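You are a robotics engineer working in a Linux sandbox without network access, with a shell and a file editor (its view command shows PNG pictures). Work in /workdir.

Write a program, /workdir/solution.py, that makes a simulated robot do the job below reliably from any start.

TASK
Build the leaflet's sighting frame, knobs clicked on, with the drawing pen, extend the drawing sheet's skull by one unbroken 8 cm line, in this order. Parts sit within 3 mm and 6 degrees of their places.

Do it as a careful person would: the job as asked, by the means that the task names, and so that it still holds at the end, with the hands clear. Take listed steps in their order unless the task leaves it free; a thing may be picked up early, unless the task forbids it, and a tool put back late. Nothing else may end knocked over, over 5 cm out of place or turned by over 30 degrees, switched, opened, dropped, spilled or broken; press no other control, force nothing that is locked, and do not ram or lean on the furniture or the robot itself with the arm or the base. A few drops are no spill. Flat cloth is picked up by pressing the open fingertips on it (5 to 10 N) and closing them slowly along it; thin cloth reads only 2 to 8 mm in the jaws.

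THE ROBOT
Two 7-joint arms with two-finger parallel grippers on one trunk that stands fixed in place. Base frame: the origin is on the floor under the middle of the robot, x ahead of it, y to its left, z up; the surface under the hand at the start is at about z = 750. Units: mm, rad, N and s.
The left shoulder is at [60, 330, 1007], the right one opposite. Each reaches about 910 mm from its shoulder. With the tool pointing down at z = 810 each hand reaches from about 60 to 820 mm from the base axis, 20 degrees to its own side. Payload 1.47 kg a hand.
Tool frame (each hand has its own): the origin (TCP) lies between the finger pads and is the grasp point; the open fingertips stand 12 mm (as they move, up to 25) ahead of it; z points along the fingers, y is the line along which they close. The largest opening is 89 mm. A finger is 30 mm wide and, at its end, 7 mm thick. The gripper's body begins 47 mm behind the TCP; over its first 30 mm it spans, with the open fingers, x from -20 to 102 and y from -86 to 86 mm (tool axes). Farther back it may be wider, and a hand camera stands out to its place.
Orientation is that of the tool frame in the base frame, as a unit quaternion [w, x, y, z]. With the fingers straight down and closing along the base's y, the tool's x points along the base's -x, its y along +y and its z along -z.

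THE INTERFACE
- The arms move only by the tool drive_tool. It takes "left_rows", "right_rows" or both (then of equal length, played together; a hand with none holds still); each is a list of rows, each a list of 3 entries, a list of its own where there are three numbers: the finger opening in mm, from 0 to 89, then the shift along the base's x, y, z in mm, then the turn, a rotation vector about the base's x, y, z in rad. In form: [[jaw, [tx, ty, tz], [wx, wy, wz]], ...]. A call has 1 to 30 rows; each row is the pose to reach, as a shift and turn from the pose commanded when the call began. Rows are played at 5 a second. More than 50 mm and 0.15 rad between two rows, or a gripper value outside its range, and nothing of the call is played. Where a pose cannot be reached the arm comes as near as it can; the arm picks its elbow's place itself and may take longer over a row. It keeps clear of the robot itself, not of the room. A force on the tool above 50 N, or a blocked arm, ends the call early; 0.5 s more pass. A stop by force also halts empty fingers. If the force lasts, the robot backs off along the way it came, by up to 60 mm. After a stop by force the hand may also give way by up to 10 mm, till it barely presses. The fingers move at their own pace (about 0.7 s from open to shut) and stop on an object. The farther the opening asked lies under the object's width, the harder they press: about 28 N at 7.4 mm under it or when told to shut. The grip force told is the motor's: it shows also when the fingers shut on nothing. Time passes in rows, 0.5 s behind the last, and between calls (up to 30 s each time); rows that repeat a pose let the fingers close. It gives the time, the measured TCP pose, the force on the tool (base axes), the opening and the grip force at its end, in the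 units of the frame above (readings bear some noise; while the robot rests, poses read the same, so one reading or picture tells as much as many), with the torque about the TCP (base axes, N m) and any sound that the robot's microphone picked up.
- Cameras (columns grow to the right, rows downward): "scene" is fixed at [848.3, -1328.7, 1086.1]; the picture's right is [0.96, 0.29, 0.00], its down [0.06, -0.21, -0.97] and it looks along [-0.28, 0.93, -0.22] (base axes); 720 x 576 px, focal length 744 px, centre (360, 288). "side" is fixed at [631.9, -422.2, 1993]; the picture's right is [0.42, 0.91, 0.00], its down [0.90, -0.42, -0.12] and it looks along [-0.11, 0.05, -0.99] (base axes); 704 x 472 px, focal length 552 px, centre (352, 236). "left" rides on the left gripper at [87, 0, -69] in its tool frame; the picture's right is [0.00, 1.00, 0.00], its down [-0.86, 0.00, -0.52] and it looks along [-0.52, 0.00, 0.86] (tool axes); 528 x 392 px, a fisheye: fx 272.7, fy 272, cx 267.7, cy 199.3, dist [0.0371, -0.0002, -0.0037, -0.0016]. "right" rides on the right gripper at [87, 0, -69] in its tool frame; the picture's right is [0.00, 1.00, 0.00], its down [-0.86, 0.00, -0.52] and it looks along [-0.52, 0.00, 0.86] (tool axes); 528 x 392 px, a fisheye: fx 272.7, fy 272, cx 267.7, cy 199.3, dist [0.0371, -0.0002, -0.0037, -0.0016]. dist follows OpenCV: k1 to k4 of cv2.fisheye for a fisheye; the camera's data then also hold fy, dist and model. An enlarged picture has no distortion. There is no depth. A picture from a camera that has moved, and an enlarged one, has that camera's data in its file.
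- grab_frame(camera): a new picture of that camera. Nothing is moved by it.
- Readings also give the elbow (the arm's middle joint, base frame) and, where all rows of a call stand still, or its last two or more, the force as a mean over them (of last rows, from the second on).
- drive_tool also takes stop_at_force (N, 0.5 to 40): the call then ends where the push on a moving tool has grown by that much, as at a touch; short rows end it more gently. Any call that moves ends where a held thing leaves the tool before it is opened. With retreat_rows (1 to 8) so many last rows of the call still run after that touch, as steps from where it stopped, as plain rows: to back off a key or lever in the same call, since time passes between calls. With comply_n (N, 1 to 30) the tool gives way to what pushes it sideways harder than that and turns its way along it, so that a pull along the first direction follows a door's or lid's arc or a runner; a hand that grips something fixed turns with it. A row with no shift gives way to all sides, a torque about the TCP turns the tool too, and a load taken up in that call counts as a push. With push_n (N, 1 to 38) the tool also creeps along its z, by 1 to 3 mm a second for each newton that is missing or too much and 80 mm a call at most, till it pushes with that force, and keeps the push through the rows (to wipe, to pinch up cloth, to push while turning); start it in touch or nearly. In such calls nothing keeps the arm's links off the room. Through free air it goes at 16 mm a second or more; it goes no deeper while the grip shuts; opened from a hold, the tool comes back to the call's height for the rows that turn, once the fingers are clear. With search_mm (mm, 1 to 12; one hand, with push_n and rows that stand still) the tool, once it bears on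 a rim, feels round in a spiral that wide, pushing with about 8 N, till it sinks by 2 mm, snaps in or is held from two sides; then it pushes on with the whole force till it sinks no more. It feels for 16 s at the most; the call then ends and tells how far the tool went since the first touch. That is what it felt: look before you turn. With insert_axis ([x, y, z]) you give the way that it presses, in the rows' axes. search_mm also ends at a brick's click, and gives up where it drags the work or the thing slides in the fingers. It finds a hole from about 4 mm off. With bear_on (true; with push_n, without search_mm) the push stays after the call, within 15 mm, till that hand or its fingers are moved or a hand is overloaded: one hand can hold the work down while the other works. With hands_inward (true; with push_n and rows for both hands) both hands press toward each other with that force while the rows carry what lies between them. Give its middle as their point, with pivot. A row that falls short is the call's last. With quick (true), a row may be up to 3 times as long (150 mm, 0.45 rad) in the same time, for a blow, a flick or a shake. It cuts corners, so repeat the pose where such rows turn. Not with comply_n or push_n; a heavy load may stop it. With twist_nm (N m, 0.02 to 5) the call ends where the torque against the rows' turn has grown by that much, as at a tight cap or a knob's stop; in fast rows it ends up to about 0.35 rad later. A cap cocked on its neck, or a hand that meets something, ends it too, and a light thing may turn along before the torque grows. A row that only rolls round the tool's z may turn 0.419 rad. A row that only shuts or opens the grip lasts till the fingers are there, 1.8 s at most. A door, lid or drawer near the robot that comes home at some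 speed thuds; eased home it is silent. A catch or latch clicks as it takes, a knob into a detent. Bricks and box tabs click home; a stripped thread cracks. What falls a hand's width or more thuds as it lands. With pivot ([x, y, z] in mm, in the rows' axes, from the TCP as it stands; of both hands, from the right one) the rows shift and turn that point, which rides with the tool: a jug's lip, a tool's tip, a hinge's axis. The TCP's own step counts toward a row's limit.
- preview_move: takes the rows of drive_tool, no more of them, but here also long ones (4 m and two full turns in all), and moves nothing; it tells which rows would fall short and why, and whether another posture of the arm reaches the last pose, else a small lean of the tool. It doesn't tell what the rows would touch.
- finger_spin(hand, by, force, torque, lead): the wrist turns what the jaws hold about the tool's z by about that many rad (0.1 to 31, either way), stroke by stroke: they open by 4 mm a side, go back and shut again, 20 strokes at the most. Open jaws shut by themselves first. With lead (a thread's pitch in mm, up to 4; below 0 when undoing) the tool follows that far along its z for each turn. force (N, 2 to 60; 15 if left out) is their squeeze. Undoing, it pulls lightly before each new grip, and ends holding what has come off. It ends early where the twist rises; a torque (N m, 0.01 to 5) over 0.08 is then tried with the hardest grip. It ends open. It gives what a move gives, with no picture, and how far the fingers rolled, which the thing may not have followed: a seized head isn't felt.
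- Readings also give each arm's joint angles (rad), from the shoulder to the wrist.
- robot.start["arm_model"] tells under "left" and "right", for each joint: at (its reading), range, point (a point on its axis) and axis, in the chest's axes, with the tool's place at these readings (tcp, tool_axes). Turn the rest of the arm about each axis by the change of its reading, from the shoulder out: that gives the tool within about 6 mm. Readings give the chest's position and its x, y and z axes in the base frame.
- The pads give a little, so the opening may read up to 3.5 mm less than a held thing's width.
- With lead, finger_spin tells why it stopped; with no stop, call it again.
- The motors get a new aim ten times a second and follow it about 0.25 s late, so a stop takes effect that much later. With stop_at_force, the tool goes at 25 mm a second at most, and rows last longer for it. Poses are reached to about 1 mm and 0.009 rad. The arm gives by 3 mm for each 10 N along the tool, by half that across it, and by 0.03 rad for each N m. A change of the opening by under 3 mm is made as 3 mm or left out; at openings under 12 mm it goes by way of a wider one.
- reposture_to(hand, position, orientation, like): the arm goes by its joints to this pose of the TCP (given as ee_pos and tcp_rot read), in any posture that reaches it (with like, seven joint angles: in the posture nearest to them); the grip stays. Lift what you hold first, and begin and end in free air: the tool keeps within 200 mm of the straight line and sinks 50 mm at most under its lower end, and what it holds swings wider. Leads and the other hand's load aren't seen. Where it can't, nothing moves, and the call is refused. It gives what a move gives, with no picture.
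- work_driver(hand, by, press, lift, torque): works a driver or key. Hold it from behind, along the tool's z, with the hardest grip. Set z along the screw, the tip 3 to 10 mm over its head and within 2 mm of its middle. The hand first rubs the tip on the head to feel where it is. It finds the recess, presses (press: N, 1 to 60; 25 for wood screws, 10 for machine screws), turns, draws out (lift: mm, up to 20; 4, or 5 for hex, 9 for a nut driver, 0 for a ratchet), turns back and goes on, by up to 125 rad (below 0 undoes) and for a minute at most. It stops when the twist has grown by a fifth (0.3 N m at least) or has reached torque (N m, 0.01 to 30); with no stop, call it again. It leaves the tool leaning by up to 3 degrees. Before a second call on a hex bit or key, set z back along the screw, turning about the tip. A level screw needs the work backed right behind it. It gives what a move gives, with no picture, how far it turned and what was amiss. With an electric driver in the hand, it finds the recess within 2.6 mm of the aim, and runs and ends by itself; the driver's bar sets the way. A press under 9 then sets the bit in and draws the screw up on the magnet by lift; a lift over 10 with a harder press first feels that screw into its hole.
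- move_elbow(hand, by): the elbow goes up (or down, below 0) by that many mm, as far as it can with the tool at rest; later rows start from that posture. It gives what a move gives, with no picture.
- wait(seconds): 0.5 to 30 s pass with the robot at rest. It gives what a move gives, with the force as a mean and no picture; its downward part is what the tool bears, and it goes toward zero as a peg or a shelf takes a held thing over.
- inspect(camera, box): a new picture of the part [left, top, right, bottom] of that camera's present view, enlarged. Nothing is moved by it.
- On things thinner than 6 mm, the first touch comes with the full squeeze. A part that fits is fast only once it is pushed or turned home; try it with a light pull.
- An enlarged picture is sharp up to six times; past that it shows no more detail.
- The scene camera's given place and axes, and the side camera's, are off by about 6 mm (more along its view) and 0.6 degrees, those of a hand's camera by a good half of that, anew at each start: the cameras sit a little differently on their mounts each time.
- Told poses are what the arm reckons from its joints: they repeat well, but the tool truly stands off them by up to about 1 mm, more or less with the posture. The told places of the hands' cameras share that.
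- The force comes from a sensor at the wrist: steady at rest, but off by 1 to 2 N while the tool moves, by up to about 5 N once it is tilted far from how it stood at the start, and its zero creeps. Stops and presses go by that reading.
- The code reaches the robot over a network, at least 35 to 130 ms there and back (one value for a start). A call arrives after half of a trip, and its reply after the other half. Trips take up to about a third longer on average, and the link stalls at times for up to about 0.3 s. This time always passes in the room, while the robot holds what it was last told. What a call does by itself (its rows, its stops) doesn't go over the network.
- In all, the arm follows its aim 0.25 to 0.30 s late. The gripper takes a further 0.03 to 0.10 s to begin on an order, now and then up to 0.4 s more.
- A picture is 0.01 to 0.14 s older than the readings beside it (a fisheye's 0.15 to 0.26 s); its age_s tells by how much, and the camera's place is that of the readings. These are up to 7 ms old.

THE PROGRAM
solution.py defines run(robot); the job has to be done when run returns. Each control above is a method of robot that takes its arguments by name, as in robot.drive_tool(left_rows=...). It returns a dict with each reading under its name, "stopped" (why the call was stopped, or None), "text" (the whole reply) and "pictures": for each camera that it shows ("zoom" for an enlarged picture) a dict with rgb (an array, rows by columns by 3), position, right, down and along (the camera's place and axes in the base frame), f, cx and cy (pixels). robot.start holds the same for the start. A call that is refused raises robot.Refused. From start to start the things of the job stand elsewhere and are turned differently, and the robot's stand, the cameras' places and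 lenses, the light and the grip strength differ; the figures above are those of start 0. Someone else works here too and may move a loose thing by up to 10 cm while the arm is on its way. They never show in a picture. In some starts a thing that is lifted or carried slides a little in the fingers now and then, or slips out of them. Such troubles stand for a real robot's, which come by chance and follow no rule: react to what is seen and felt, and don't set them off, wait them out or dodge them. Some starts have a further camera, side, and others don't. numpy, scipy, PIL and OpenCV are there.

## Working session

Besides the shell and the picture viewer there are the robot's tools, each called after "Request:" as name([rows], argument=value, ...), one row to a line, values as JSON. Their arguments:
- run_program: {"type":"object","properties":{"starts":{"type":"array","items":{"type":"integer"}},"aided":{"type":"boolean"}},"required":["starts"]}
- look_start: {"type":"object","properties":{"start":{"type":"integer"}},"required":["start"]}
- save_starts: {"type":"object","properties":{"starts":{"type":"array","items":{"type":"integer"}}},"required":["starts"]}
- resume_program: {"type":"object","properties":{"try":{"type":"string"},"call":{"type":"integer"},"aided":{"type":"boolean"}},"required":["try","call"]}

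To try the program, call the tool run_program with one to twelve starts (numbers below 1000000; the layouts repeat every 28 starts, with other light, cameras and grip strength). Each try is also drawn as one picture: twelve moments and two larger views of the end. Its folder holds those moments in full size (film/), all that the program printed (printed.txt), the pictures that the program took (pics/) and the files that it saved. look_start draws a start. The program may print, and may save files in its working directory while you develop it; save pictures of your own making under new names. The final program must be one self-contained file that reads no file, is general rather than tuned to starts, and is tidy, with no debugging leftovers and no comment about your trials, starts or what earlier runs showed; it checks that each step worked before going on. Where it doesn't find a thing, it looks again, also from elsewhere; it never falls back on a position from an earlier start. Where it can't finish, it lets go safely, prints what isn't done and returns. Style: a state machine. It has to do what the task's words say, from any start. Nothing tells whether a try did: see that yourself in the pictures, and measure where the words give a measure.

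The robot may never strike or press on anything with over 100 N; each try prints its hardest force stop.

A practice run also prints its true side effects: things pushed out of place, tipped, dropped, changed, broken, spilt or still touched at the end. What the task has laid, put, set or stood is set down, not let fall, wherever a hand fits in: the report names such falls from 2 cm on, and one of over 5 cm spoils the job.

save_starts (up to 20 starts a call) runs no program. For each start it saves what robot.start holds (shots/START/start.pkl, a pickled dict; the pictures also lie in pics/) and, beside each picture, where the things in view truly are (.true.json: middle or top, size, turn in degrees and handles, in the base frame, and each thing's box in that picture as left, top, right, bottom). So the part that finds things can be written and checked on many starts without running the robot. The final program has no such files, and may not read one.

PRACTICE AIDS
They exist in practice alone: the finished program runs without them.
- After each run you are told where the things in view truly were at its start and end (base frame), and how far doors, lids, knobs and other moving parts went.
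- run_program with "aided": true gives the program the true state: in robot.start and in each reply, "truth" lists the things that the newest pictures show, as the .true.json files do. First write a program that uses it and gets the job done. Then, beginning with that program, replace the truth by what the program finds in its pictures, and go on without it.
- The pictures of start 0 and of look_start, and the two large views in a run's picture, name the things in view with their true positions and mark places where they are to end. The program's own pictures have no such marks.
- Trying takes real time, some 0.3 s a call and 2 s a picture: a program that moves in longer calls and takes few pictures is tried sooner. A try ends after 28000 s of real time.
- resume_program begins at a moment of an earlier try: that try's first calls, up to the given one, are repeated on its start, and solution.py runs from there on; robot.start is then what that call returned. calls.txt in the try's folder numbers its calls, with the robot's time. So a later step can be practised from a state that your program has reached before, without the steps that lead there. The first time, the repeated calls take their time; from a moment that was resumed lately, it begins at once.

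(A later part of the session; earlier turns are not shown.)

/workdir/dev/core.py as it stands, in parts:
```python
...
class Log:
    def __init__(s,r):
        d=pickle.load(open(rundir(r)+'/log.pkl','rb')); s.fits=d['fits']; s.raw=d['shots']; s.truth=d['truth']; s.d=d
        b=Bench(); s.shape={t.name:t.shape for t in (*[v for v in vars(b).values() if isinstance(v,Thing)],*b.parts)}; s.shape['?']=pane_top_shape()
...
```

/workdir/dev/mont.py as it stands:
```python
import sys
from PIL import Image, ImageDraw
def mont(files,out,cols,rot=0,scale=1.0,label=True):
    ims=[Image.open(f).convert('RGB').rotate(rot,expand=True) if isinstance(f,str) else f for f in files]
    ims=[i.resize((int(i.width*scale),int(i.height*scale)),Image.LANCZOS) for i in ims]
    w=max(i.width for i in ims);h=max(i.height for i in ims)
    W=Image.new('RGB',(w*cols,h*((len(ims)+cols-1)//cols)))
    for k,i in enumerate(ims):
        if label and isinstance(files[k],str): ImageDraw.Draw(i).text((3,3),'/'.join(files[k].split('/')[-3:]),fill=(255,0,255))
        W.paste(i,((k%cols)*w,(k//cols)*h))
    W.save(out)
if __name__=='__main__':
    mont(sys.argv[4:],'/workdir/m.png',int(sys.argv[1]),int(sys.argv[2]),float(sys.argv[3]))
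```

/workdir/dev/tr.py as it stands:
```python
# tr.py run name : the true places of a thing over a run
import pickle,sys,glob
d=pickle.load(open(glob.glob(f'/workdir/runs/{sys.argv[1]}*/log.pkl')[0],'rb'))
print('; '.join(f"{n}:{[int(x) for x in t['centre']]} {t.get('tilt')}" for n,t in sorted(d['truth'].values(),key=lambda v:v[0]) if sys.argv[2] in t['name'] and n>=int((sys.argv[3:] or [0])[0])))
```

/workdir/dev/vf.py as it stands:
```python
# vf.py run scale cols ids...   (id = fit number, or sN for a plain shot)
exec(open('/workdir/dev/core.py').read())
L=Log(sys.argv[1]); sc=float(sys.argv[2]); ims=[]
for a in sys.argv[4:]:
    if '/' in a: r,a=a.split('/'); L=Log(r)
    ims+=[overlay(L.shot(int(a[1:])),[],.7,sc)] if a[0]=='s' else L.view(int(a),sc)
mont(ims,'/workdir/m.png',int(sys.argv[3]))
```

Request:
run_program(starts=[72,73,74,75,76,77,78,79,80,81,82,83], aided=true)

```text
start 72: the program ran to its end; ended at 841 s after 470 calls; force stops 0; side effects: none; picture: runs/045_start72/film.png
truly, at the start (base frame, mm): frame base middle [443.0, -290.0, 761.0], turned 6.0 degrees; grooved post middle [470.0, 57.0, 836.0], turned -90.0 degrees; grooved post middle [471.0, -18.0, 836.0], turned -90.0 degrees; bottom rail middle [335.0, 201.0, 778.0], turned -90.0 degrees; grid pane middle [468.0, 197.0, 806.0], turned -90.0 degrees; top rail middle [400.0, 191.0, 780.0], turned -90.0 degrees; sight rod middle [406.0, 41.0, 790.0], turned -90.0 degrees; sight sleeve middle [279.0, -142.0, 770.0], turned -175.0 degrees; peep sight middle [315.0, 91.0, 792.0], turned -90.0 degrees; post knob middle [331.0, 31.0, 778.0], turned -90.0 degrees; post knob middle [326.0, -135.0, 760.0], turned -112.0 degrees; drawing pen middle [742.0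, -10.0, 756.0], turned -177.0 degrees; drawing sheet middle [750.0, -154.0, 750.0], its own corners [[602.0, 51.0, 750.0], [600.0, -360.0, 758.0], [898.0, -360.0, 754.0], [898.0, 60.0, 754.0]], 100% lying open; frame board middle [390.0, 111.0, 764.0], turned -90.0 degrees; pen cap middle [739.0, 49.0, 758.0], turned -178.0 degrees; brown wrapping paper middle [724.0, 303.0, 752.0], its own corners [[603.0, 415.0, 750.0], [658.0, 191.0, 752.0], [850.0, 179.0, 753.0], [790.0, 484.0, 756.0]], 100% lying open
truly, at the end (base frame, mm): frame base middle [443.0, -290.0, 761.0], turned 6.0 degrees; grooved post middle [518.0, -235.0, 836.0], turned -174.0 degrees; grooved post middle [358.0, -250.0, 836.0], turned 6.0 degrees; bottom rail middle [439.0, -242.0, 782.0], turned -175.0 degrees; grid pane middle [439.0, -243.0, 844.0], turned -175.0 degrees; top rail middle [438.0, -242.0, 902.0], turned -174.0 degrees; sight rod middle [448.0, -341.0, 791.0], turned -85.0 degrees; sight sleeve middle [448.0, -341.0, 792.0], turned 169.0 degrees; peep sight middle [449.0, -341.0, 836.0], turned -175.0 degrees; post knob middle [358.0, -250.0, 917.0], turned 141.0 degrees; post knob middle [518.0, -235.0, 917.0], turned -106.0 degrees; drawing pen middle [742.0, -10.0, 756.0], turned -180.0 degrees; drawing sheet middle [749.0, -154.0, 750.0], its own corners [[601.0, 50.0, 750.0], [600.0, -360.0, 758.0], [899.0, -360.0, 754.0], [897.0, 60.0, 754.0]], 100% lying open; frame leaflet middle [423.0, -630.0, 883.0], turned -92.0 degrees
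SUMMARY seated 11 calls 470 MB 296 events ['83:the fingers missed the bottom rail']

start 73: the program ran to its end; ended at 606 s after 392 calls; force stops 0; side effects: none; picture: runs/045_start73/film.png
truly, at the start (base frame, mm): frame base middle [397.0, -297.0, 761.0], turned -82.0 degrees; grooved post middle [500.0, -10.0, 836.0], turned -91.0 degrees; grooved post middle [498.0, -85.0, 836.0], turned -91.0 degrees; bottom rail middle [369.0, 138.0, 778.0], turned -91.0 degrees; grid pane middle [502.0, 130.0, 806.0], turned -91.0 degrees; top rail middle [433.0, 127.0, 780.0], turned -91.0 degrees; sight rod middle [435.0, -23.0, 790.0], turned -91.0 degrees; sight sleeve middle [433.0, -88.0, 788.0], turned -91.0 degrees; peep sight middle [346.0, 29.0, 792.0], turned -91.0 degrees; post knob middle [360.0, -32.0, 778.0], turned -91.0 degrees; post knob middle [358.0, -92.0, 778.0], turned -91.0 degrees; drawing pen middle [747.0, -75.0, 756.0], turned -173.0 degrees; drawing sheet middle [750.0, -204.0, 750.0], its own corners [[602.0, 1.0, 750.0], [600.0, -410.0, 758.0], [898.0, -410.0, 754.0], [898.0, 10.0, 754.0]], 100% lying open; frame board middle [421.0, 47.0, 764.0], turned -91.0 degrees; frame leaflet middle [433.0, -663.0, 883.0], turned -90.0 degrees; graphite pencil middle [716.0, -473.0, 754.0], turned -2.0 degrees
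truly, at the end (base frame, mm): frame base middle [397.0, -297.0, 761.0], turned -82.0 degrees; grooved post middle [455.0, -370.0, 836.0], turned -82.0 degrees; grooved post middle [434.0, -211.0, 836.0], turned 98.0 degrees; bottom rail middle [444.0, -290.0, 782.0], turned -82.0 degrees; grid pane middle [444.0, -290.0, 844.0], turned -82.0 degrees; top rail middle [445.0, -290.0, 902.0], turned -82.0 degrees; sight rod middle [345.0, -304.0, 790.0], turned -37.0 degrees; sight sleeve middle [345.0, -304.0, 792.0], turned -37.0 degrees; peep sight middle [345.0, -304.0, 836.0], turned -82.0 degrees; post knob middle [434.0, -211.0, 917.0], turned -82.0 degrees; post knob middle [455.0, -370.0, 917.0], turned -172.0 degrees; drawing pen middle [750.0, -73.0, 756.0], turned -174.0 degrees; drawing sheet middle [754.0, -204.0, 750.0], its own corners [[614.0, 6.0, 750.0], [597.0, -405.0, 758.0], [896.0, -415.0, 754.0], [910.0, 4.0, 754.0]], 100% lying open; frame leaflet middle [433.0, -663.0, 883.0], turned -90.0 degrees
SUMMARY seated 11 calls 392 MB 296 events []

start 74: the program ran to its end; ended at 1600 s after 860 calls; force stops 0; side effects: none; picture: runs/045_start74/film.png
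truly, at the start (base frame, mm): frame base middle [429.0, -227.0, 761.0], turned -175.0 degrees; grooved post middle [442.0, 77.0, 836.0], turned -102.0 degrees; grooved post middle [427.0, 3.0, 836.0], turned -102.0 degrees; bottom rail middle [339.0, 246.0, 778.0], turned -102.0 degrees; grid pane middle [469.0, 214.0, 806.0], turned -102.0 degrees; top rail middle [401.0, 223.0, 780.0], turned -102.0 degrees; sight rod middle [375.0, 75.0, 790.0], turned -102.0 degrees; sight sleeve middle [298.0, -196.0, 770.0], turned 174.0 degrees; peep sight middle [297.0, 142.0, 792.0], turned -102.0 degrees; post knob middle [300.0, 81.0, 778.0], turned -102.0 degrees; post knob middle [288.0, 22.0, 778.0], turned -102.0 degrees; drawing pen middle [695.0, 49.0, 756.0], turned -179.0 degrees; drawing sheet middle [700.0, -104.0, 750.0], its own corners [[552.0, 101.0, 750.0], [550.0, -309.0, 758.0], [848.0, -310.0, 754.0], [848.0, 110.0, 754.0]], 100% lying open; frame board middle [375.0, 147.0, 764.0], turned -102.0 degrees; pen cap middle [694.0, 108.0, 758.0], turned -179.0 degrees; graphite pencil middle [666.0, -373.0, 754.0], turned -2.0 degrees
truly, at the end (base frame, mm): frame base middle [429.0, -227.0, 761.0], turned -175.0 degrees; grooved post middle [353.0, -282.0, 836.0], turned 5.0 degrees; grooved post middle [513.0, -268.0, 836.0], turned -175.0 degrees; bottom rail middle [434.0, -275.0, 782.0], turned -175.0 degrees; grid pane middle [433.0, -275.0, 844.0], turned -175.0 degrees; top rail middle [433.0, -276.0, 902.0], turned -175.0 degrees; sight rod middle [426.0, -175.0, 790.0], turned -107.0 degrees; sight sleeve middle [426.0, -175.0, 792.0], turned 179.0 degrees; peep sight middle [425.0, -175.0, 836.0], turned -175.0 degrees; post knob middle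 [513.0, -268.0, 917.0], turned -175.0 degrees; post knob middle [353.0, -282.0, 917.0], turned -176.0 degrees; drawing pen middle [696.0, 49.0, 756.0], turned -180.0 degrees; drawing sheet middle [700.0, -103.0, 750.0], its own corners [[553.0, 102.0, 750.0], [550.0, -309.0, 758.0], [848.0, -310.0, 754.0], [849.0, 110.0, 754.0]], 100% lying open; frame leaflet middle [364.0, -570.0, 883.0], turned -92.0 degrees
SUMMARY seated 11 calls 860 MB 310 events ['124:the grid pane is not in its place', '480:the pen cannot be brought to the sketch', '536:the pen cannot be brought to the sketch', '594:the pen cannot be brought to the sketch', '680:the pen cannot be brought to the sketch', '735:the pen cannot be brought to the sketch']

start 75: the program ran to its end; ended at 912 s after 549 calls; force stops 0; side effects: none; picture: runs/045_start75/film.png
truly, at the start (base frame, mm): frame base middle [419.0, -177.0, 761.0], turned -78.0 degrees; grooved post middle [450.0, 121.0, 836.0], turned -98.0 degrees; grooved post middle [439.0, 47.0, 836.0], turned -98.0 degrees; bottom rail middle [337.0, 284.0, 778.0], turned -98.0 degrees; grid pane middle [468.0, 260.0, 806.0], turned -98.0 degrees; top rail middle [400.0, 265.0, 780.0], turned -98.0 degrees; sight rod middle [383.0, 115.0, 790.0], turned -98.0 degrees; sight sleeve middle [246.0, -93.0, 770.0], turned -156.0 degrees; peep sight middle [301.0, 178.0, 792.0], turned -98.0 degrees; post knob middle [308.0, 116.0, 778.0], turned -98.0 degrees; post knob middle [325.0, -82.0, 760.0], turned -97.0 degrees; drawing pen middle [697.0, 25.0, 756.0], turned -173.0 degrees; drawing sheet middle [700.0, -104.0, 750.0], its own corners [[552.0, 101.0, 750.0], [550.0, -310.0, 758.0], [848.0, -310.0, 754.0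], [848.0, 110.0, 754.0]], 100% lying open; brown wrapping paper middle [674.0, 353.0, 752.0], its own corners [[553.0, 465.0, 750.0], [608.0, 241.0, 752.0], [800.0, 229.0, 753.0], [740.0, 534.0, 756.0]], 100% lying open; buff packing paper middle [709.0, 358.0, 752.0], its own corners [[589.0, 524.0, 756.0], [594.0, 211.0, 760.0], [824.0, 204.0, 761.0], [829.0, 524.0, 756.0]], 100% lying open; blank sheet middle [785.0, 261.0, 750.0], its own corners [[638.0, 368.0, 750.0], [635.0, 158.0, 753.0], [931.0, 154.0, 757.0], [935.0, 363.0, 750.0]], 100% lying open
truly, at the end (base frame, mm): frame base middle [419.0, -177.0, 761.0], turned -78.0 degrees; grooved post middle [483.0, -245.0, 836.0], turned -79.0 degrees; grooved post middle [450.0, -88.0, 836.0], turned -78.0 degrees; bottom rail middle [466.0, -167.0, 782.0], turned 102.0 degrees; grid pane middle [466.0, -167.0, 844.0], turned 102.0 degrees; top rail middle [466.0, -167.0, 902.0], turned 102.0 degrees; sight rod middle [368.0, -187.0, 790.0], turned -145.0 degrees; sight sleeve middle [368.0, -188.0, 792.0], turned -122.0 degrees; peep sight middle [368.0, -187.0, 836.0], turned -78.0 degrees; post knob middle [450.0, -88.0, 917.0], turned 62.0 degrees; post knob middle [483.0, -245.0, 917.0], turned -124.0 degrees; drawing pen middle [696.0, 25.0, 756.0], turned -173.0 degrees; drawing sheet middle [698.0, -105.0, 750.0], its own corners [[547.0, 97.0, 750.0], [553.0, -313.0, 758.0], [851.0, -308.0, 754.0], [842.0, 112.0, 754.0]], 100% lying open; frame leaflet middle [345.0, -560.0, 883.0], turned -91.0 degrees
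SUMMARY seated 11 calls 549 MB 295 events ['85:the bottom rail has slid in the jaws', '360:the peep sight slipped out of the fingers']

start 76: the program ran to its end; ended at 1045 s after 613 calls; force stops 0; side effects: none; picture: runs/045_start76/film.png
truly, at the start (base frame, mm): frame base middle [424.0, -238.0, 761.0], turned 11.0 degrees; grooved post middle [436.0, 23.0, 836.0], turned -85.0 degrees; grooved post middle [442.0, -51.0, 836.0], turned -85.0 degrees; bottom rail middle [288.0, 156.0, 778.0], turned -85.0 degrees; grid pane middle [421.0, 163.0, 806.0], turned -85.0 degrees; top rail middle [354.0, 152.0, 780.0], turned -85.0 degrees; sight rod middle [372.0, 3.0, 790.0], turned -85.0 degrees; sight sleeve middle [378.0, -62.0, 788.0], turned -85.0 degrees; peep sight middle [278.0, 45.0, 792.0], turned -85.0 degrees; post knob middle [298.0, -14.0, 778.0], turned -85.0 degrees; post knob middle [241.0, -149.0, 760.0], turned 120.0 degrees; drawing pen middle [697.0, -25.0, 756.0], turned -173.0 degrees; drawing sheet middle [700.0, -154.0, 750.0], its own corners [[552.0, 51.0, 750.0], [550.0, -360.0, 758.0], [848.0, -360.0, 754.0], [848.0, 60.0, 754.0]], 100% lying open; frame board middle [351.0, 71.0, 764.0], turned -85.0 degrees; pen cap middle [690.0, 34.0, 758.0], turned -173.0 degrees; brown wrapping paper middle [674.0, 303.0, 752.0], its own corners [[553.0, 415.0, 750.0], [608.0, 191.0, 752.0], [800.0, 179.0, 753.0], [740.0, 484.0, 756.0]], 100% lying open
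truly, at the end (base frame, mm): frame base middle [424.0, -238.0, 761.0], turned 11.0 degrees; grooved post middle [493.0, -176.0, 836.0], turned -169.0 degrees; grooved post middle [336.0, -207.0, 836.0], turned 11.0 degrees; bottom rail middle [415.0, -191.0, 782.0], turned -169.0 degrees; grid pane middle [415.0, -191.0, 844.0], turned 11.0 degrees; top rail middle [415.0, -191.0, 902.0], turned -169.0 degrees; sight rod middle [434.0, -290.0, 790.0], turned 79.0 degrees; sight sleeve middle [434.0, -290.0, 792.0], turned -169.0 degrees; peep sight middle [434.0, -289.0, 836.0], turned 11.0 degrees; post knob middle [336.0, -207.0, 917.0], turned -117.0 degrees; post knob middle [493.0, -176.0, 917.0], turned 55.0 degrees; drawing pen middle [698.0, -24.0, 756.0], turned -173.0 degrees; drawing sheet middle [700.0, -154.0, 750.0], its own corners [[555.0, 52.0, 750.0], [549.0, -359.0, 758.0], [848.0, -361.0, 754.0], [850.0, 58.0, 754.0]], 100% lying open; frame leaflet middle [363.0, -642.0, 883.0], turned -90.0 degrees
SUMMARY seated 11 calls 613 MB 295 events ['124:the grid pane has slid in the jaws', '163:the grid pane has slid in the jaws', '245:the knob slipped out of the fingers']

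start 77: the program ran to its end; ended at 813 s after 482 calls; force stops 0; side effects: none; picture: runs/045_start77/film.png
truly, at the start (base frame, mm): frame base middle [355.0, -258.0, 761.0], turned -54.0 degrees; grooved post middle [453.0, 38.0, 836.0], turned -80.0 degrees; grooved post middle [466.0, -36.0, 836.0], turned -80.0 degrees; bottom rail middle [296.0, 158.0, 778.0], turned -80.0 degrees; grid pane middle [428.0, 176.0, 806.0], turned -80.0 degrees; top rail middle [362.0, 159.0, 780.0], turned -80.0 degrees; sight rod middle [392.0, 12.0, 790.0], turned -80.0 degrees; sight sleeve middle [403.0, -52.0, 788.0], turned -80.0 degrees; peep sight middle [295.0, 47.0, 792.0], turned -80.0 degrees; post knob middle [320.0, -10.0, 778.0], turned -80.0 degrees; post knob middle [330.0, -69.0, 778.0], turned -80.0 degrees; drawing pen middle [693.0, -71.0, 756.0], turned -178.0 degrees; drawing sheet middle [700.0, -204.0, 750.0], its own corners [[552.0, 1.0, 750.0], [550.0, -410.0, 758.0], [848.0, -410.0, 754.0], [848.0, 10.0, 754.0]], 100% lying open; frame board middle [365.0, 79.0, 764.0], turned -80.0 degrees
truly, at the end (base frame, mm): frame base middle [355.0, -258.0, 761.0], turned -54.0 degrees; grooved post middle [441.0, -295.0, 836.0], turned -54.0 degrees; grooved post middle [348.0, -166.0, 836.0], turned 126.0 degrees; bottom rail middle [395.0, -231.0, 782.0], turned -54.0 degrees; grid pane middle [394.0, -230.0, 844.0], turned -54.0 degrees; top rail middle [395.0, -231.0, 902.0], turned -54.0 degrees; sight rod middle [313.0, -289.0, 790.0], turned -55.0 degrees; sight sleeve middle [313.0, -289.0, 792.0], turned 36.0 degrees; peep sight middle [313.0, -289.0, 836.0], turned -54.0 degrees; post knob middle [348.0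, -166.0, 917.0], turned -99.0 degrees; post knob middle [441.0, -295.0, 917.0], turned 82.0 degrees; drawing pen middle [693.0, -72.0, 756.0], turned -178.0 degrees; drawing sheet middle [701.0, -204.0, 750.0], its own corners [[552.0, -1.0, 750.0], [554.0, -412.0, 758.0], [853.0, -409.0, 754.0], [847.0, 11.0, 754.0]], 100% lying open; frame leaflet middle [356.0, -698.0, 883.0], turned -88.0 degrees
SUMMARY seated 11 calls 482 MB 303 events ['317:the peep sight has slid in the jaws', '405:the pen cannot be seen from the side']

start 78: the program ran to its end; ended at 935 s after 530 calls; force stops 0; side effects: none; picture: runs/045_start78/film.png
truly, at the start (base frame, mm): frame base middle [351.0, -230.0, 761.0], turned 157.0 degrees; grooved post middle [467.0, 70.0, 836.0], turned -79.0 degrees; grooved post middle [482.0, -3.0, 836.0], turned -79.0 degrees; bottom rail middle [306.0, 186.0, 778.0], turned -79.0 degrees; grid pane middle [437.0, 207.0, 806.0], turned -79.0 degrees; top rail middle [371.0, 189.0, 780.0], turned -79.0 degrees; sight rod middle [406.0, 43.0, 790.0], turned -79.0 degrees; sight sleeve middle [419.0, -21.0, 788.0], turned -79.0 degrees; peep sight middle [308.0, 74.0, 792.0], turned -79.0 degrees; post knob middle [335.0, 18.0, 778.0], turned -79.0 degrees; post knob middle [347.0, -41.0, 778.0], turned -79.0 degrees; drawing pen middle [697.0, -25.0, 756.0], turned -173.0 degrees; drawing sheet middle [700.0, -154.0, 750.0], its own corners [[552.0, 51.0, 750.0], [550.0, -360.0, 758.0], [848.0, -360.0, 754.0], [848.0, 60.0, 754.0]], 100% lying open; frame board middle [377.0, 108.0, 764.0], turned -79.0 degrees; graphite pencil middle [666.0, -423.0, 754.0], turned -2.0 degrees; pen cap middle [690.0, 34.0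, 758.0], turned -173.0 degrees
truly, at the end (base frame, mm): frame base middle [351.0, -230.0, 761.0], turned 157.0 degrees; grooved post middle [258.0, -243.0, 836.0], turned 157.0 degrees; grooved post middle [405.0, -307.0, 836.0], turned -23.0 degrees; bottom rail middle [331.0, -275.0, 782.0], turned -23.0 degrees; grid pane middle [332.0, -275.0, 844.0], turned -24.0 degrees; top rail middle [331.0, -274.0, 902.0], turned -23.0 degrees; sight rod middle [371.0, -183.0, 790.0], turned 45.0 degrees; sight sleeve middle [371.0, -182.0, 792.0], turned -23.0 degrees; peep sight middle [371.0, -182.0, 836.0], turned -23.0 degrees; post knob middle [405.0, -307.0, 917.0], turned 112.0 degrees; post knob middle [258.0, -243.0, 917.0], turned -113.0 degrees; drawing pen middle [700.0, -24.0, 756.0], turned -174.0 degrees; drawing sheet middle [702.0, -154.0, 750.0], its own corners [[561.0, 55.0, 750.0], [548.0, -356.0, 758.0], [846.0, -364.0, 754.0], [857.0, 56.0, 754.0]], 100% lying open; frame leaflet middle [376.0, -629.0, 883.0], turned -86.0 degrees
SUMMARY seated 11 calls 530 MB 296 events ['41:the post has slid in the jaws', '130:the bottom rail slipped out of the fingers', '398:the peep sight has slid in the jaws']

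start 79: the program ran to its end; ended at 643 s after 407 calls; force stops 0; side effects: none; picture: runs/045_start79/film.png
truly, at the start (base frame, mm): frame base middle [365.0, -233.0, 761.0], turned -86.0 degrees; grooved post middle [435.0, 64.0, 836.0], turned -91.0 degrees; grooved post middle [434.0, -11.0, 836.0], turned -91.0 degrees; bottom rail middle [301.0, 211.0, 778.0], turned -91.0 degrees; grid pane middle [434.0, 205.0, 806.0], turned -91.0 degrees; top rail middle [366.0, 200.0, 780.0], turned -91.0 degrees; sight rod middle [370.0, 50.0, 790.0], turned -91.0 degrees; sight sleeve middle [369.0, -15.0, 788.0], turned -91.0 degrees; peep sight middle [280.0, 101.0, 792.0], turned -91.0 degrees; post knob middle [295.0, 41.0, 778.0], turned -91.0 degrees; post knob middle [294.0, -19.0, 778.0], turned -91.0 degrees; drawing pen middle [697.0, -25.0, 756.0], turned -173.0 degrees; drawing sheet middle [700.0, -154.0, 750.0], its own corners [[552.0, 51.0, 750.0], [550.0, -360.0, 758.0], [848.0, -360.0, 754.0], [848.0, 60.0, 754.0]], 100% lying open; frame board middle [355.0, 120.0, 764.0], turned -91.0 degrees; graphite pencil middle [666.0, -423.0, 754.0], turned -2.0 degrees; frame leaflet middle [360.0, -610.0, 883.0], turned -94.0 degrees
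truly, at the end (base frame, mm): frame base middle [365.0, -233.0, 761.0], turned -86.0 degrees; grooved post middle [419.0, -310.0, 836.0], turned -86.0 degrees; grooved post middle [407.0, -150.0, 836.0], turned 95.0 degrees; bottom rail middle [413.0, -229.0, 782.0], turned -86.0 degrees; grid pane middle [413.0, -230.0, 844.0], turned 94.0 degrees; top rail middle [413.0, -230.0, 902.0], turned 94.0 degrees; sight rod middle [313.0, -237.0, 790.0], turned -86.0 degrees; sight sleeve middle [313.0, -238.0, 792.0], turned -86.0 degrees; peep sight middle [313.0, -238.0, 836.0], turned -86.0 degrees; post knob middle [407.0, -150.0, 917.0], turned 50.0 degrees; post knob middle [419.0, -310.0, 917.0], turned -176.0 degrees; drawing pen middle [697.0, -23.0, 756.0], turned -173.0 degrees; drawing sheet middle [702.0, -155.0, 750.0], its own corners [[559.0, 53.0, 750.0], [547.0, -357.0, 758.0], [845.0, -364.0, 754.0], [855.0, 55.0, 754.0]], 100% lying open; frame leaflet middle [360.0, -610.0, 883.0], turned -94.0 degrees
SUMMARY seated 11 calls 407 MB 296 events []

start 80: the program ran to its end; ended at 685 s after 440 calls; force stops 0; side effects: none; picture: runs/045_start80/film.png
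truly, at the start (base frame, mm): frame base middle [442.0, -188.0, 761.0], turned -87.0 degrees; grooved post middle [528.0, 81.0, 836.0], turned -92.0 degrees; grooved post middle [524.0, 6.0, 836.0], turned -92.0 degrees; bottom rail middle [399.0, 231.0, 778.0], turned -92.0 degrees; grid pane middle [531.0, 221.0, 806.0], turned -92.0 degrees; top rail middle [463.0, 219.0, 780.0], turned -92.0 degrees; sight rod middle [462.0, 69.0, 790.0], turned -92.0 degrees; sight sleeve middle [307.0, -221.0, 770.0], turned -68.0 degrees; peep sight middle [374.0, 122.0, 792.0], turned -92.0 degrees; post knob middle [387.0, 62.0, 778.0], turned -92.0 degrees; post knob middle [384.0, 2.0, 778.0], turned -92.0 degrees; drawing pen middle [745.0, -24.0, 756.0], turned -179.0 degrees; drawing sheet middle [750.0, -154.0, 750.0], its own corners [[602.0, 51.0, 750.0], [600.0, -360.0, 758.0], [898.0, -360.0, 754.0], [898.0, 60.0, 754.0]], 100% lying open; frame board middle [450.0, 139.0, 764.0], turned -92.0 degrees; brown wrapping paper middle [724.0, 303.0, 752.0], its own corners [[603.0, 415.0, 750.0], [658.0, 191.0, 752.0], [850.0, 179.0, 753.0], [790.0, 484.0, 756.0]], 100% lying open; buff packing paper middle [759.0, 308.0, 752.0], its own corners [[639.0, 474.0, 756.0], [644.0, 161.0, 760.0], [874.0, 154.0, 761.0], [879.0, 474.0, 756.0]], 100% lying open
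truly, at the end (base frame, mm): frame base middle [442.0, -188.0, 761.0], turned -87.0 degrees; grooved post middle [494.0, -267.0, 836.0], turned -87.0 degrees; grooved post middle [487.0, -106.0, 836.0], turned 93.0 degrees; bottom rail middle [490.0, -187.0, 782.0], turned 93.0 degrees; grid pane middle [490.0, -187.0, 844.0], turned 93.0 degrees; top rail middle [490.0, -186.0, 902.0], turned 93.0 degrees; sight rod middle [390.0, -191.0, 790.0], turned -41.0 degrees; sight sleeve middle [390.0, -191.0, 792.0], turned -88.0 degrees; peep sight middle [390.0, -191.0, 836.0], turned 92.0 degrees; post knob middle [487.0, -106.0, 917.0], turned -87.0 degrees; post knob middle [494.0, -267.0, 917.0], turned 93.0 degrees; drawing pen middle [747.0, -22.0, 756.0], turned -179.0 degrees; drawing sheet middle [752.0, -154.0, 750.0], its own corners [[610.0, 55.0, 750.0], [597.0, -356.0, 758.0], [895.0, -364.0, 754.0], [906.0, 56.0, 754.0]], 100% lying open; frame leaflet middle [417.0, -564.0, 883.0], turned -92.0 degrees
SUMMARY seated 11 calls 440 MB 296 events []

start 81: the program ran to its end; ended at 996 s after 546 calls; force stops 0; side effects: none; picture: runs/045_start81/film.png
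truly, at the start (base frame, mm): frame base middle [407.0, -253.0, 761.0], turned -80.0 degrees; grooved post middle [444.0, 31.0, 836.0], turned -98.0 degrees; grooved post middle [434.0, -43.0, 836.0], turned -98.0 degrees; bottom rail middle [330.0, 193.0, 778.0], turned -98.0 degrees; grid pane middle [462.0, 170.0, 806.0], turned -98.0 degrees; top rail middle [393.0, 174.0, 780.0], turned -98.0 degrees; sight rod middle [378.0, 25.0, 790.0], turned -98.0 degrees; sight sleeve middle [369.0, -39.0, 788.0], turned -98.0 degrees; peep sight middle [295.0, 87.0, 792.0], turned -98.0 degrees; post knob middle [302.0, 25.0, 778.0], turned -98.0 degrees; post knob middle [265.0, -144.0, 760.0], turned 6.0 degrees; drawing pen middle [697.0, -25.0, 756.0], turned -173.0 degrees; drawing sheet middle [700.0, -154.0, 750.0], its own corners [[552.0, 51.0, 750.0], [550.0, -360.0, 758.0], [848.0, -360.0, 754.0], [848.0, 60.0, 754.0]], 100% lying open; frame board middle [372.0, 96.0, 764.0], turned -98.0 degrees; graphite pencil middle [666.0, -423.0, 754.0], turned -2.0 degrees
truly, at the end (base frame, mm): frame base middle [407.0, -253.0, 761.0], turned -80.0 degrees; grooved post middle [469.0, -323.0, 836.0], turned -80.0 degrees; grooved post middle [440.0, -166.0, 836.0], turned 100.0 degrees; bottom rail middle [378.0, -257.0, 782.0], turned -80.0 degrees; grid pane middle [462.0, 170.0, 806.0], turned -98.0 degrees; top rail middle [393.0, 174.0, 780.0], turned -98.0 degrees; sight rod middle [378.0, 25.0, 790.0], turned -98.0 degrees; sight sleeve middle [369.0, -39.0, 788.0], turned -98.0 degrees; peep sight middle [295.0, 87.0, 792.0], turned -98.0 degrees; post knob middle [302.0, 25.0, 778.0], turned -98.0 degrees; post knob middle [265.0, -144.0, 760.0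], turned 6.0 degrees; drawing pen middle [697.0, -25.0, 756.0], turned -173.0 degrees; drawing sheet middle [700.0, -154.0, 750.0], its own corners [[552.0, 51.0, 750.0], [550.0, -360.0, 758.0], [848.0, -360.0, 754.0], [848.0, 60.0, 754.0]], 100% lying open; frame leaflet middle [359.0, -624.0, 883.0], turned -88.0 degrees
SUMMARY seated 2 calls 546 MB 294 events ['99:the bottom rail has slid in the jaws', '138:the bottom rail has slid in the jaws', '180:the bottom rail has slid in the jaws', '215:the bottom rail has slid in the jaws', '253:the bottom rail has slid in the jaws', '287:the bottom rail has slid in the jaws', '344:the bottom rail has slid in the jaws', '383:the bottom rail has slid in the jaws', '422:the bottom rail has slid in the jaws', '463:the bottom rail has slid in the jaws', '498:the bottom rail has slid in the jaws']

start 82: the program ran to its end; ended at 746 s after 453 calls; force stops 0; side effects: none; picture: runs/045_start82/film.png
truly, at the start (base frame, mm): frame base middle [435.0, -189.0, 761.0], turned -84.0 degrees; grooved post middle [474.0, 114.0, 836.0], turned -90.0 degrees; grooved post middle [473.0, 39.0, 836.0], turned -90.0 degrees; bottom rail middle [340.0, 260.0, 778.0], turned -90.0 degrees; grid pane middle [473.0, 254.0, 806.0], turned -90.0 degrees; top rail middle [405.0, 249.0, 780.0], turned -90.0 degrees; sight rod middle [409.0, 99.0, 790.0], turned -90.0 degrees; sight sleeve middle [408.0, 34.0, 788.0], turned -90.0 degrees; peep sight middle [319.0, 150.0, 792.0], turned -90.0 degrees; post knob middle [334.0, 90.0, 778.0], turned -90.0 degrees; post knob middle [333.0, 30.0, 778.0], turned -90.0 degrees; drawing pen middle [747.0, 26.0, 756.0], turned -173.0 degrees; drawing sheet middle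 [750.0, -104.0, 750.0], its own corners [[602.0, 101.0, 750.0], [600.0, -309.0, 758.0], [898.0, -310.0, 754.0], [898.0, 110.0, 754.0]], 100% lying open; frame board middle [394.0, 169.0, 764.0], turned -90.0 degrees; brown wrapping paper middle [724.0, 353.0, 752.0], its own corners [[603.0, 465.0, 750.0], [658.0, 241.0, 752.0], [850.0, 229.0, 753.0], [790.0, 534.0, 756.0]], 100% lying open; buff packing paper middle [759.0, 358.0, 752.0], its own corners [[639.0, 524.0, 756.0], [644.0, 211.0, 760.0], [874.0, 204.0, 761.0], [879.0, 524.0, 756.0]], 100% lying open
truly, at the end (base frame, mm): frame base middle [435.0, -189.0, 761.0], turned -84.0 degrees; grooved post middle [492.0, -263.0, 836.0], turned -84.0 degrees; grooved post middle [475.0, -104.0, 836.0], turned 96.0 degrees; bottom rail middle [483.0, -183.0, 782.0], turned -84.0 degrees; grid pane middle [483.0, -183.0, 844.0], turned 96.0 degrees; top rail middle [484.0, -183.0, 902.0], turned -84.0 degrees; sight rod middle [384.0, -194.0, 790.0], turned -17.0 degrees; sight sleeve middle [384.0, -194.0, 792.0], turned -106.0 degrees; peep sight middle [384.0, -194.0, 836.0], turned -84.0 degrees; post knob middle [475.0, -104.0, 917.0], turned 52.0 degrees; post knob middle [492.0, -263.0, 917.0], turned -175.0 degrees; drawing pen middle [747.0, 25.0, 756.0], turned -175.0 degrees; drawing sheet middle [750.0, -104.0, 750.0], its own corners [[603.0, 101.0, 750.0], [600.0, -310.0, 758.0], [898.0, -311.0, 754.0], [898.0, 109.0, 754.0]], 100% lying open; frame leaflet middle [429.0, -586.0, 883.0], turned -89.0 degrees
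SUMMARY seated 11 calls 453 MB 297 events ['343:the fingers missed the drawing pen']

start 83: the program ran to its end; ended at 623 s after 393 calls; force stops 0; side effects: none; picture: runs/045_start83/film.png
truly, at the start (base frame, mm): frame base middle [401.0, -301.0, 761.0], turned -73.0 degrees; grooved post middle [524.0, 8.0, 836.0], turned -84.0 degrees; grooved post middle [532.0, -66.0, 836.0], turned -84.0 degrees; bottom rail middle [374.0, 138.0, 778.0], turned -84.0 degrees; grid pane middle [507.0, 147.0, 806.0], turned -84.0 degrees; top rail middle [439.0, 135.0, 780.0], turned -84.0 degrees; sight rod middle [461.0, -14.0, 790.0], turned -84.0 degrees; sight sleeve middle [468.0, -78.0, 788.0], turned -84.0 degrees; peep sight middle [366.0, 26.0, 792.0], turned -84.0 degrees; post knob middle [387.0, -32.0, 778.0], turned -84.0 degrees; post knob middle [394.0, -91.0, 778.0], turned -84.0 degrees; drawing pen middle [745.0, -48.0, 756.0], turned 180.0 degrees; drawing sheet middle [750.0, -204.0, 750.0], its own corners [[602.0, 1.0, 750.0], [600.0, -410.0, 758.0], [898.0, -410.0, 754.0], [898.0, 10.0, 754.0]], 100% lying open; frame board middle [438.0, 54.0, 764.0], turned -84.0 degrees
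truly, at the end (base frame, mm): frame base middle [401.0, -301.0, 761.0], turned -73.0 degrees; grooved post middle [471.0, -363.0, 836.0], turned -73.0 degrees; grooved post middle [423.0, -210.0, 836.0], turned 107.0 degrees; bottom rail middle [447.0, -286.0, 782.0], turned -73.0 degrees; grid pane middle [447.0, -287.0, 844.0], turned -73.0 degrees; top rail middle [447.0, -287.0, 902.0], turned -73.0 degrees; sight rod middle [351.0, -317.0, 790.0], turned -50.0 degrees; sight sleeve middle [351.0, -317.0, 792.0], turned -28.0 degrees; peep sight middle [351.0, -317.0, 836.0], turned -73.0 degrees; post knob middle [423.0, -210.0, 917.0], turned -73.0 degrees; post knob middle [471.0, -363.0, 917.0], turned 17.0 degrees; drawing pen middle [746.0, -47.0, 756.0], turned 180.0 degrees; drawing sheet middle [750.0, -204.0, 750.0], its own corners [[602.0, 1.0, 750.0], [600.0, -410.0, 758.0], [898.0, -410.0, 754.0], [898.0, 10.0, 754.0]], 100% lying open; frame leaflet middle [408.0, -659.0, 883.0], turned -87.0 degrees
SUMMARY seated 11 calls 393 MB 294 events []
```

```bash
cd /workdir; dev/pq 045_start81 80 220 170 | grep -E "bottom rail s=|examined|way |!!|== (align|lay|set_down|examine)" | head -40
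```

```text
 == align bottom rail @97
 fit#29 bottom rail s=0.51/0.5 d=[-0.2 -0.1 0.6] r=[1 40 -1] at=[453.3 -243.0 937.4]
 !! TROUBLE the bottom rail has slid in the jaws
 == examine bottom rail @100
 examined#30 s=0.73 v=1.3 tone=0.34 moved=[-0.3 -0.0 0.8] swing=-0.0 at=[447.8 -66.1 1106.6] tilt=15.6 1s true [447.0, -66.0, 1106.0] tilt 15
 fit#31 bottom rail s=0.78/0.5 d=[0.4 -0.0 2.4] r=[0 -6 -0] at=[450.1 -66.2 1095.1]
 way on use seat right cost 2.0 lean 0.28 to [454 -244 782] 1s
 == align bottom rail @136
 fit#66 bottom rail s=0.43/0.5 d=[0.0 -0.0 -1.1] r=[1 10 -1] at=[453.3 -244.0 940.3]
 !! TROUBLE the bottom rail has slid in the jaws
 == examine bottom rail @139
 examined#67 s=0.74 v=1.4 tone=0.30 moved=[0.5 -0.1 -0.3] swing=0.0 at=[447.8 -66.5 1104.8] tilt=14.2 2s true [447.0, -67.0, 1105.0] tilt 14
 fit#68 bottom rail s=0.76/0.5 d=[0.3 -0.0 1.6] r=[0 -2 0] at=[449.9 -66.5 1093.8]
 way on use seat right cost 1.8 lean 0.25 to [454 -244 782] 1s
 == align bottom rail @178
 fit#103 bottom rail s=0.48/0.5 d=[-0.1 0.3 -0.9] r=[0 11 -1] at=[454.3 -243.9 940.3]
 !! TROUBLE the bottom rail has slid in the jaws
 == examine bottom rail @181
 examined#104 s=0.74 v=1.4 tone=0.36 moved=[0.6 0.3 0.5] swing=0.2 at=[447.7 -66.0 1104.5] tilt=14.0 2s true [447.0, -66.0, 1105.0] tilt 14
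 fit#105 bottom rail s=0.75/0.5 d=[-0.1 0.1 1.8] r=[-0 2 0] at=[450.1 -65.9 1093.1]
 way on use lay right cost 1.4 lean 0.24 to [377 -258 772] 2s
 == lay bottom rail @210
 fit#140 bottom rail s=0.62/0.5 d=[-0.6 -0.3 -1.7] r=[1 41 -2] at=[376.6 -257.4 806.8]
 !! TROUBLE the bottom rail has slid in the jaws
 == examine bottom rail @216
 examined#141 s=0.73 v=1.3 tone=0.32 moved=[-0.1 -0.4 2.7] swing=-0.2 at=[447.7 -65.7 1105.1] tilt=14.1 2s true [447.0, -66.0, 1105.0] tilt 14
 fit#142 bottom rail s=0.76/0.5 d=[-0.3 -0.1 1.7] r=[0 9 -0] at=[450.2 -65.8 1093.5]
```

```bash
cd /workdir && dev/pq 045_start74 440 860 170 | grep -E "drawing pen s=|examined|way |!!|== (lay|set_down|examine|read_sketch|poise|draw|check_line|search)" | head -60
```

```text
 == read_sketch drawing pen @441
 == poise drawing pen @450
 examined#112 s=0.41 v=1.3 tone=0.63 moved=[0.9 3.1 -45.9] swing=-177.1 at=[693.1 3.3 977.5] tilt=177.1 2s true [694.0, 4.0, 1016.0] tilt 1
 == draw drawing pen @480
 !! TROUBLE the pen cannot be brought to the sketch
 == examine drawing pen @481
 examined#113 s=0.72 v=1.5 tone=0.70 moved=[-45.7 0.2 -0.7] swing=178.0 at=[410.8 65.5 1101.0] tilt=89.5 2s true [418.0, 66.0, 1100.0] tilt 90
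 way on use draw left cost 0.2 lean 1.56 to [695 -18 750] 1s
 == poise drawing pen @508
 examined#152 s=0.44 v=1.3 tone=0.70 moved=[0.5 0.5 -65.6] swing=-176.8 at=[692.8 1.1 957.9] tilt=177.1 2s true [693.0, 2.0, 1016.0] tilt 1
 == draw drawing pen @536
 !! TROUBLE the pen cannot be brought to the sketch
 == examine drawing pen @537
 examined#153 s=0.72 v=1.5 tone=0.75 moved=[-66.0 0.3 -0.2] swing=176.8 at=[410.5 65.3 1100.4] tilt=89.4 2s true [418.0, 66.0, 1100.0] tilt 90
 way on use draw left cost 0.2 lean 1.56 to [695 -18 750] 1s
 == poise drawing pen @564
 examined#192 s=0.42 v=1.2 tone=0.84 moved=[0.5 3.7 -52.4] swing=-7.3 at=[693.2 4.6 971.5] tilt=177.0 2s true [693.0, 2.0, 1016.0] tilt 0
 == draw drawing pen @594
 !! TROUBLE the pen cannot be brought to the sketch
 == examine drawing pen @595
 examined#193 s=0.70 v=1.5 tone=0.70 moved=[-52.6 -0.2 -2.8] swing=7.8 at=[410.5 65.2 1100.6] tilt=89.6 2s true [418.0, 66.0, 1100.0] tilt 90
 way on use lay left cost 2.0 lean 0.01 to [695 -18 758] 1s
 == lay drawing pen @624
 way draw left cost 2.5 lean 0.00 from [695 -18 757] tilt 90 to [695 -18 750] 1s
 fit#232 drawing pen s=0.79/1.0 d=[3.4 1.1 0.8] r=[13 -1 -19] at=[697.1 -17.3 757.1]
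 == poise drawing pen @645
 examined#233 s=0.44 v=1.2 tone=0.82 moved=[0.7 2.8 -48.6] swing=-12.5 at=[693.1 3.1 975.2] tilt=177.6 2s true [694.0, 1.0, 1015.0] tilt 0
 == draw drawing pen @680
 !! TROUBLE the pen cannot be brought to the sketch
 == examine drawing pen @681
 examined#234 s=0.71 v=1.5 tone=0.81 moved=[-48.3 0.0 -2.1] swing=11.7 at=[411.3 66.0 1099.7] tilt=89.9 2s true [419.0, 66.0, 1099.0] tilt 90
 way on use draw left cost 0.2 lean 1.57 to [695 -18 750] 1s
 == poise drawing pen @708
 examined#273 s=0.42 v=1.3 tone=0.56 moved=[0.1 -0.3 -65.7] swing=-177.4 at=[692.5 0.4 958.2] tilt=177.5 2s true [693.0, 1.0, 1016.0] tilt 0
 == draw drawing pen @735
 !! TROUBLE the pen cannot be brought to the sketch
 == examine drawing pen @736
 examined#274 s=0.69 v=1.5 tone=0.73 moved=[-65.8 0.1 -0.6] swing=177.4 at=[411.1 65.8 1099.8] tilt=89.9 2s true [419.0, 66.0, 1099.0] tilt 90
 way on use draw left cost 0.2 lean 1.57 to [695 -18 750] 1s
 == poise drawing pen @762
 examined#313 s=0.69 v=1.5 tone=0.29 moved=[-0.0 2.6 0.2] swing=-0.4 at=[692.7 2.3 1023.6] tilt=0.3 2s true [693.0, 1.0, 1015.0] tilt 0
 == draw drawing pen @793
 fit#314 drawing pen s=0.79/0.7 d=[2.1 0.1 -1.1] r=[5 39 -6] at=[608.7 7.8 752.4]
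 == check_line drawing pen @804
 way on set_down draw left cost 0.2 lean 1.57 to [695 -18 750] 1s
 == set_down drawing pen @813
 == search drawing pen @819
 way lay left cost 4.1 lean 0.15 from [426 579 755] tilt 89 to [695 -18 758] 0s
 fit#319 drawing pen s=0.63/1.0 d=[0.4 0.5 0.7] r=[0 10 2] at=[426.0 579.3 755.9]
 == lay drawing pen @841
 fit#320 drawing pen s=0.78/1.0 d=[0.5 1.7 2.1] r=[20 -0 -7] at=[695.1 -16.6 757.9]
```

```bash
cd /workdir && export OMP_NUM_THREADS=1; rm -f m.png; python dev/vf.py 045_start81 0.9 3 29 66 31 140; python dev/tr.py 045_start81 "bottom rail" 85 | cut -c1-900
```

```text
89:[330, 193, 778] 0; 90:[331, 193, 778] 0; 91:[330, 193, 808] 0; 92:[330, 193, 1067] 0; 93:[455, -27, 1079] 3; 94:[454, -244, 1068] 0; 95:[454, -243, 1068] 0; 99:[454, -244, 950] 0; 100:[454, -244, 1010] 0; 101:[454, -243, 1070] 0; 102:[463, -155, 1088] 10; 135:[454, -245, 986] 1; 140:[454, -245, 1071] 1; 141:[464, -156, 1087] 8; 147:[447, -67, 1105] 14; 175:[456, -237, 1054] 1; 176:[455, -245, 1051] 0; 178:[455, -244, 951] 0; 181:[455, -244, 1011] 0; 182:[455, -244, 1071] 0; 183:[464, -155, 1088] 9; 211:[418, -239, 983] 1; 213:[377, -258, 855] 0; 215:[377, -258, 820] 0; 216:[377, -258, 970] 0; 217:[433, -167, 1045] 8; 250:[377, -257, 939] 0; 255:[434, -166, 1046] 8; 256:[447, -66, 1105] 14; 257:[447, -66, 1104] 14; 264:[447, -67, 1104] 14; 265:[438, -221, 1059] 7; 280:[439, -221, 1059] 6; 282:[439, -220, 1059] 6; 283:[417, -241, 995] 1; 284:[378, -257, 936] 3; 285:[377, -257, 850] 4; 2Traceback (most recent call last):
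  File "/workdir/dev/vf.py", line 6, in <module>
    ims+=[overlay(L.shot(int(a[1:])),[],.7,sc)] if a[0]=='s' else L.view(int(a),sc)
                                                                  ~~~~~~^^^^^^^^^^^
  File "<string>", line 38, in view
  File "<string>", line 31, in shot
TypeError: list indices must be integers or slices, not NoneType
```

View /workdir/m.png

```text
The path /workdir/m.png does not exist. Please provide a valid path.
```

```bash
cd /workdir && export OMP_NUM_THREADS=1; sed -i "s/s.fits=d\['fits'\];/s.fits=[{**f,'shots':[k for k in f['shots'] if k is not None]} for f in d['fits']];/" dev/core.py; rm -f m.png; python dev/vf.py 045_start81 0.9 3 29 66 31 140; ls m.png
```

```text
m.png
```

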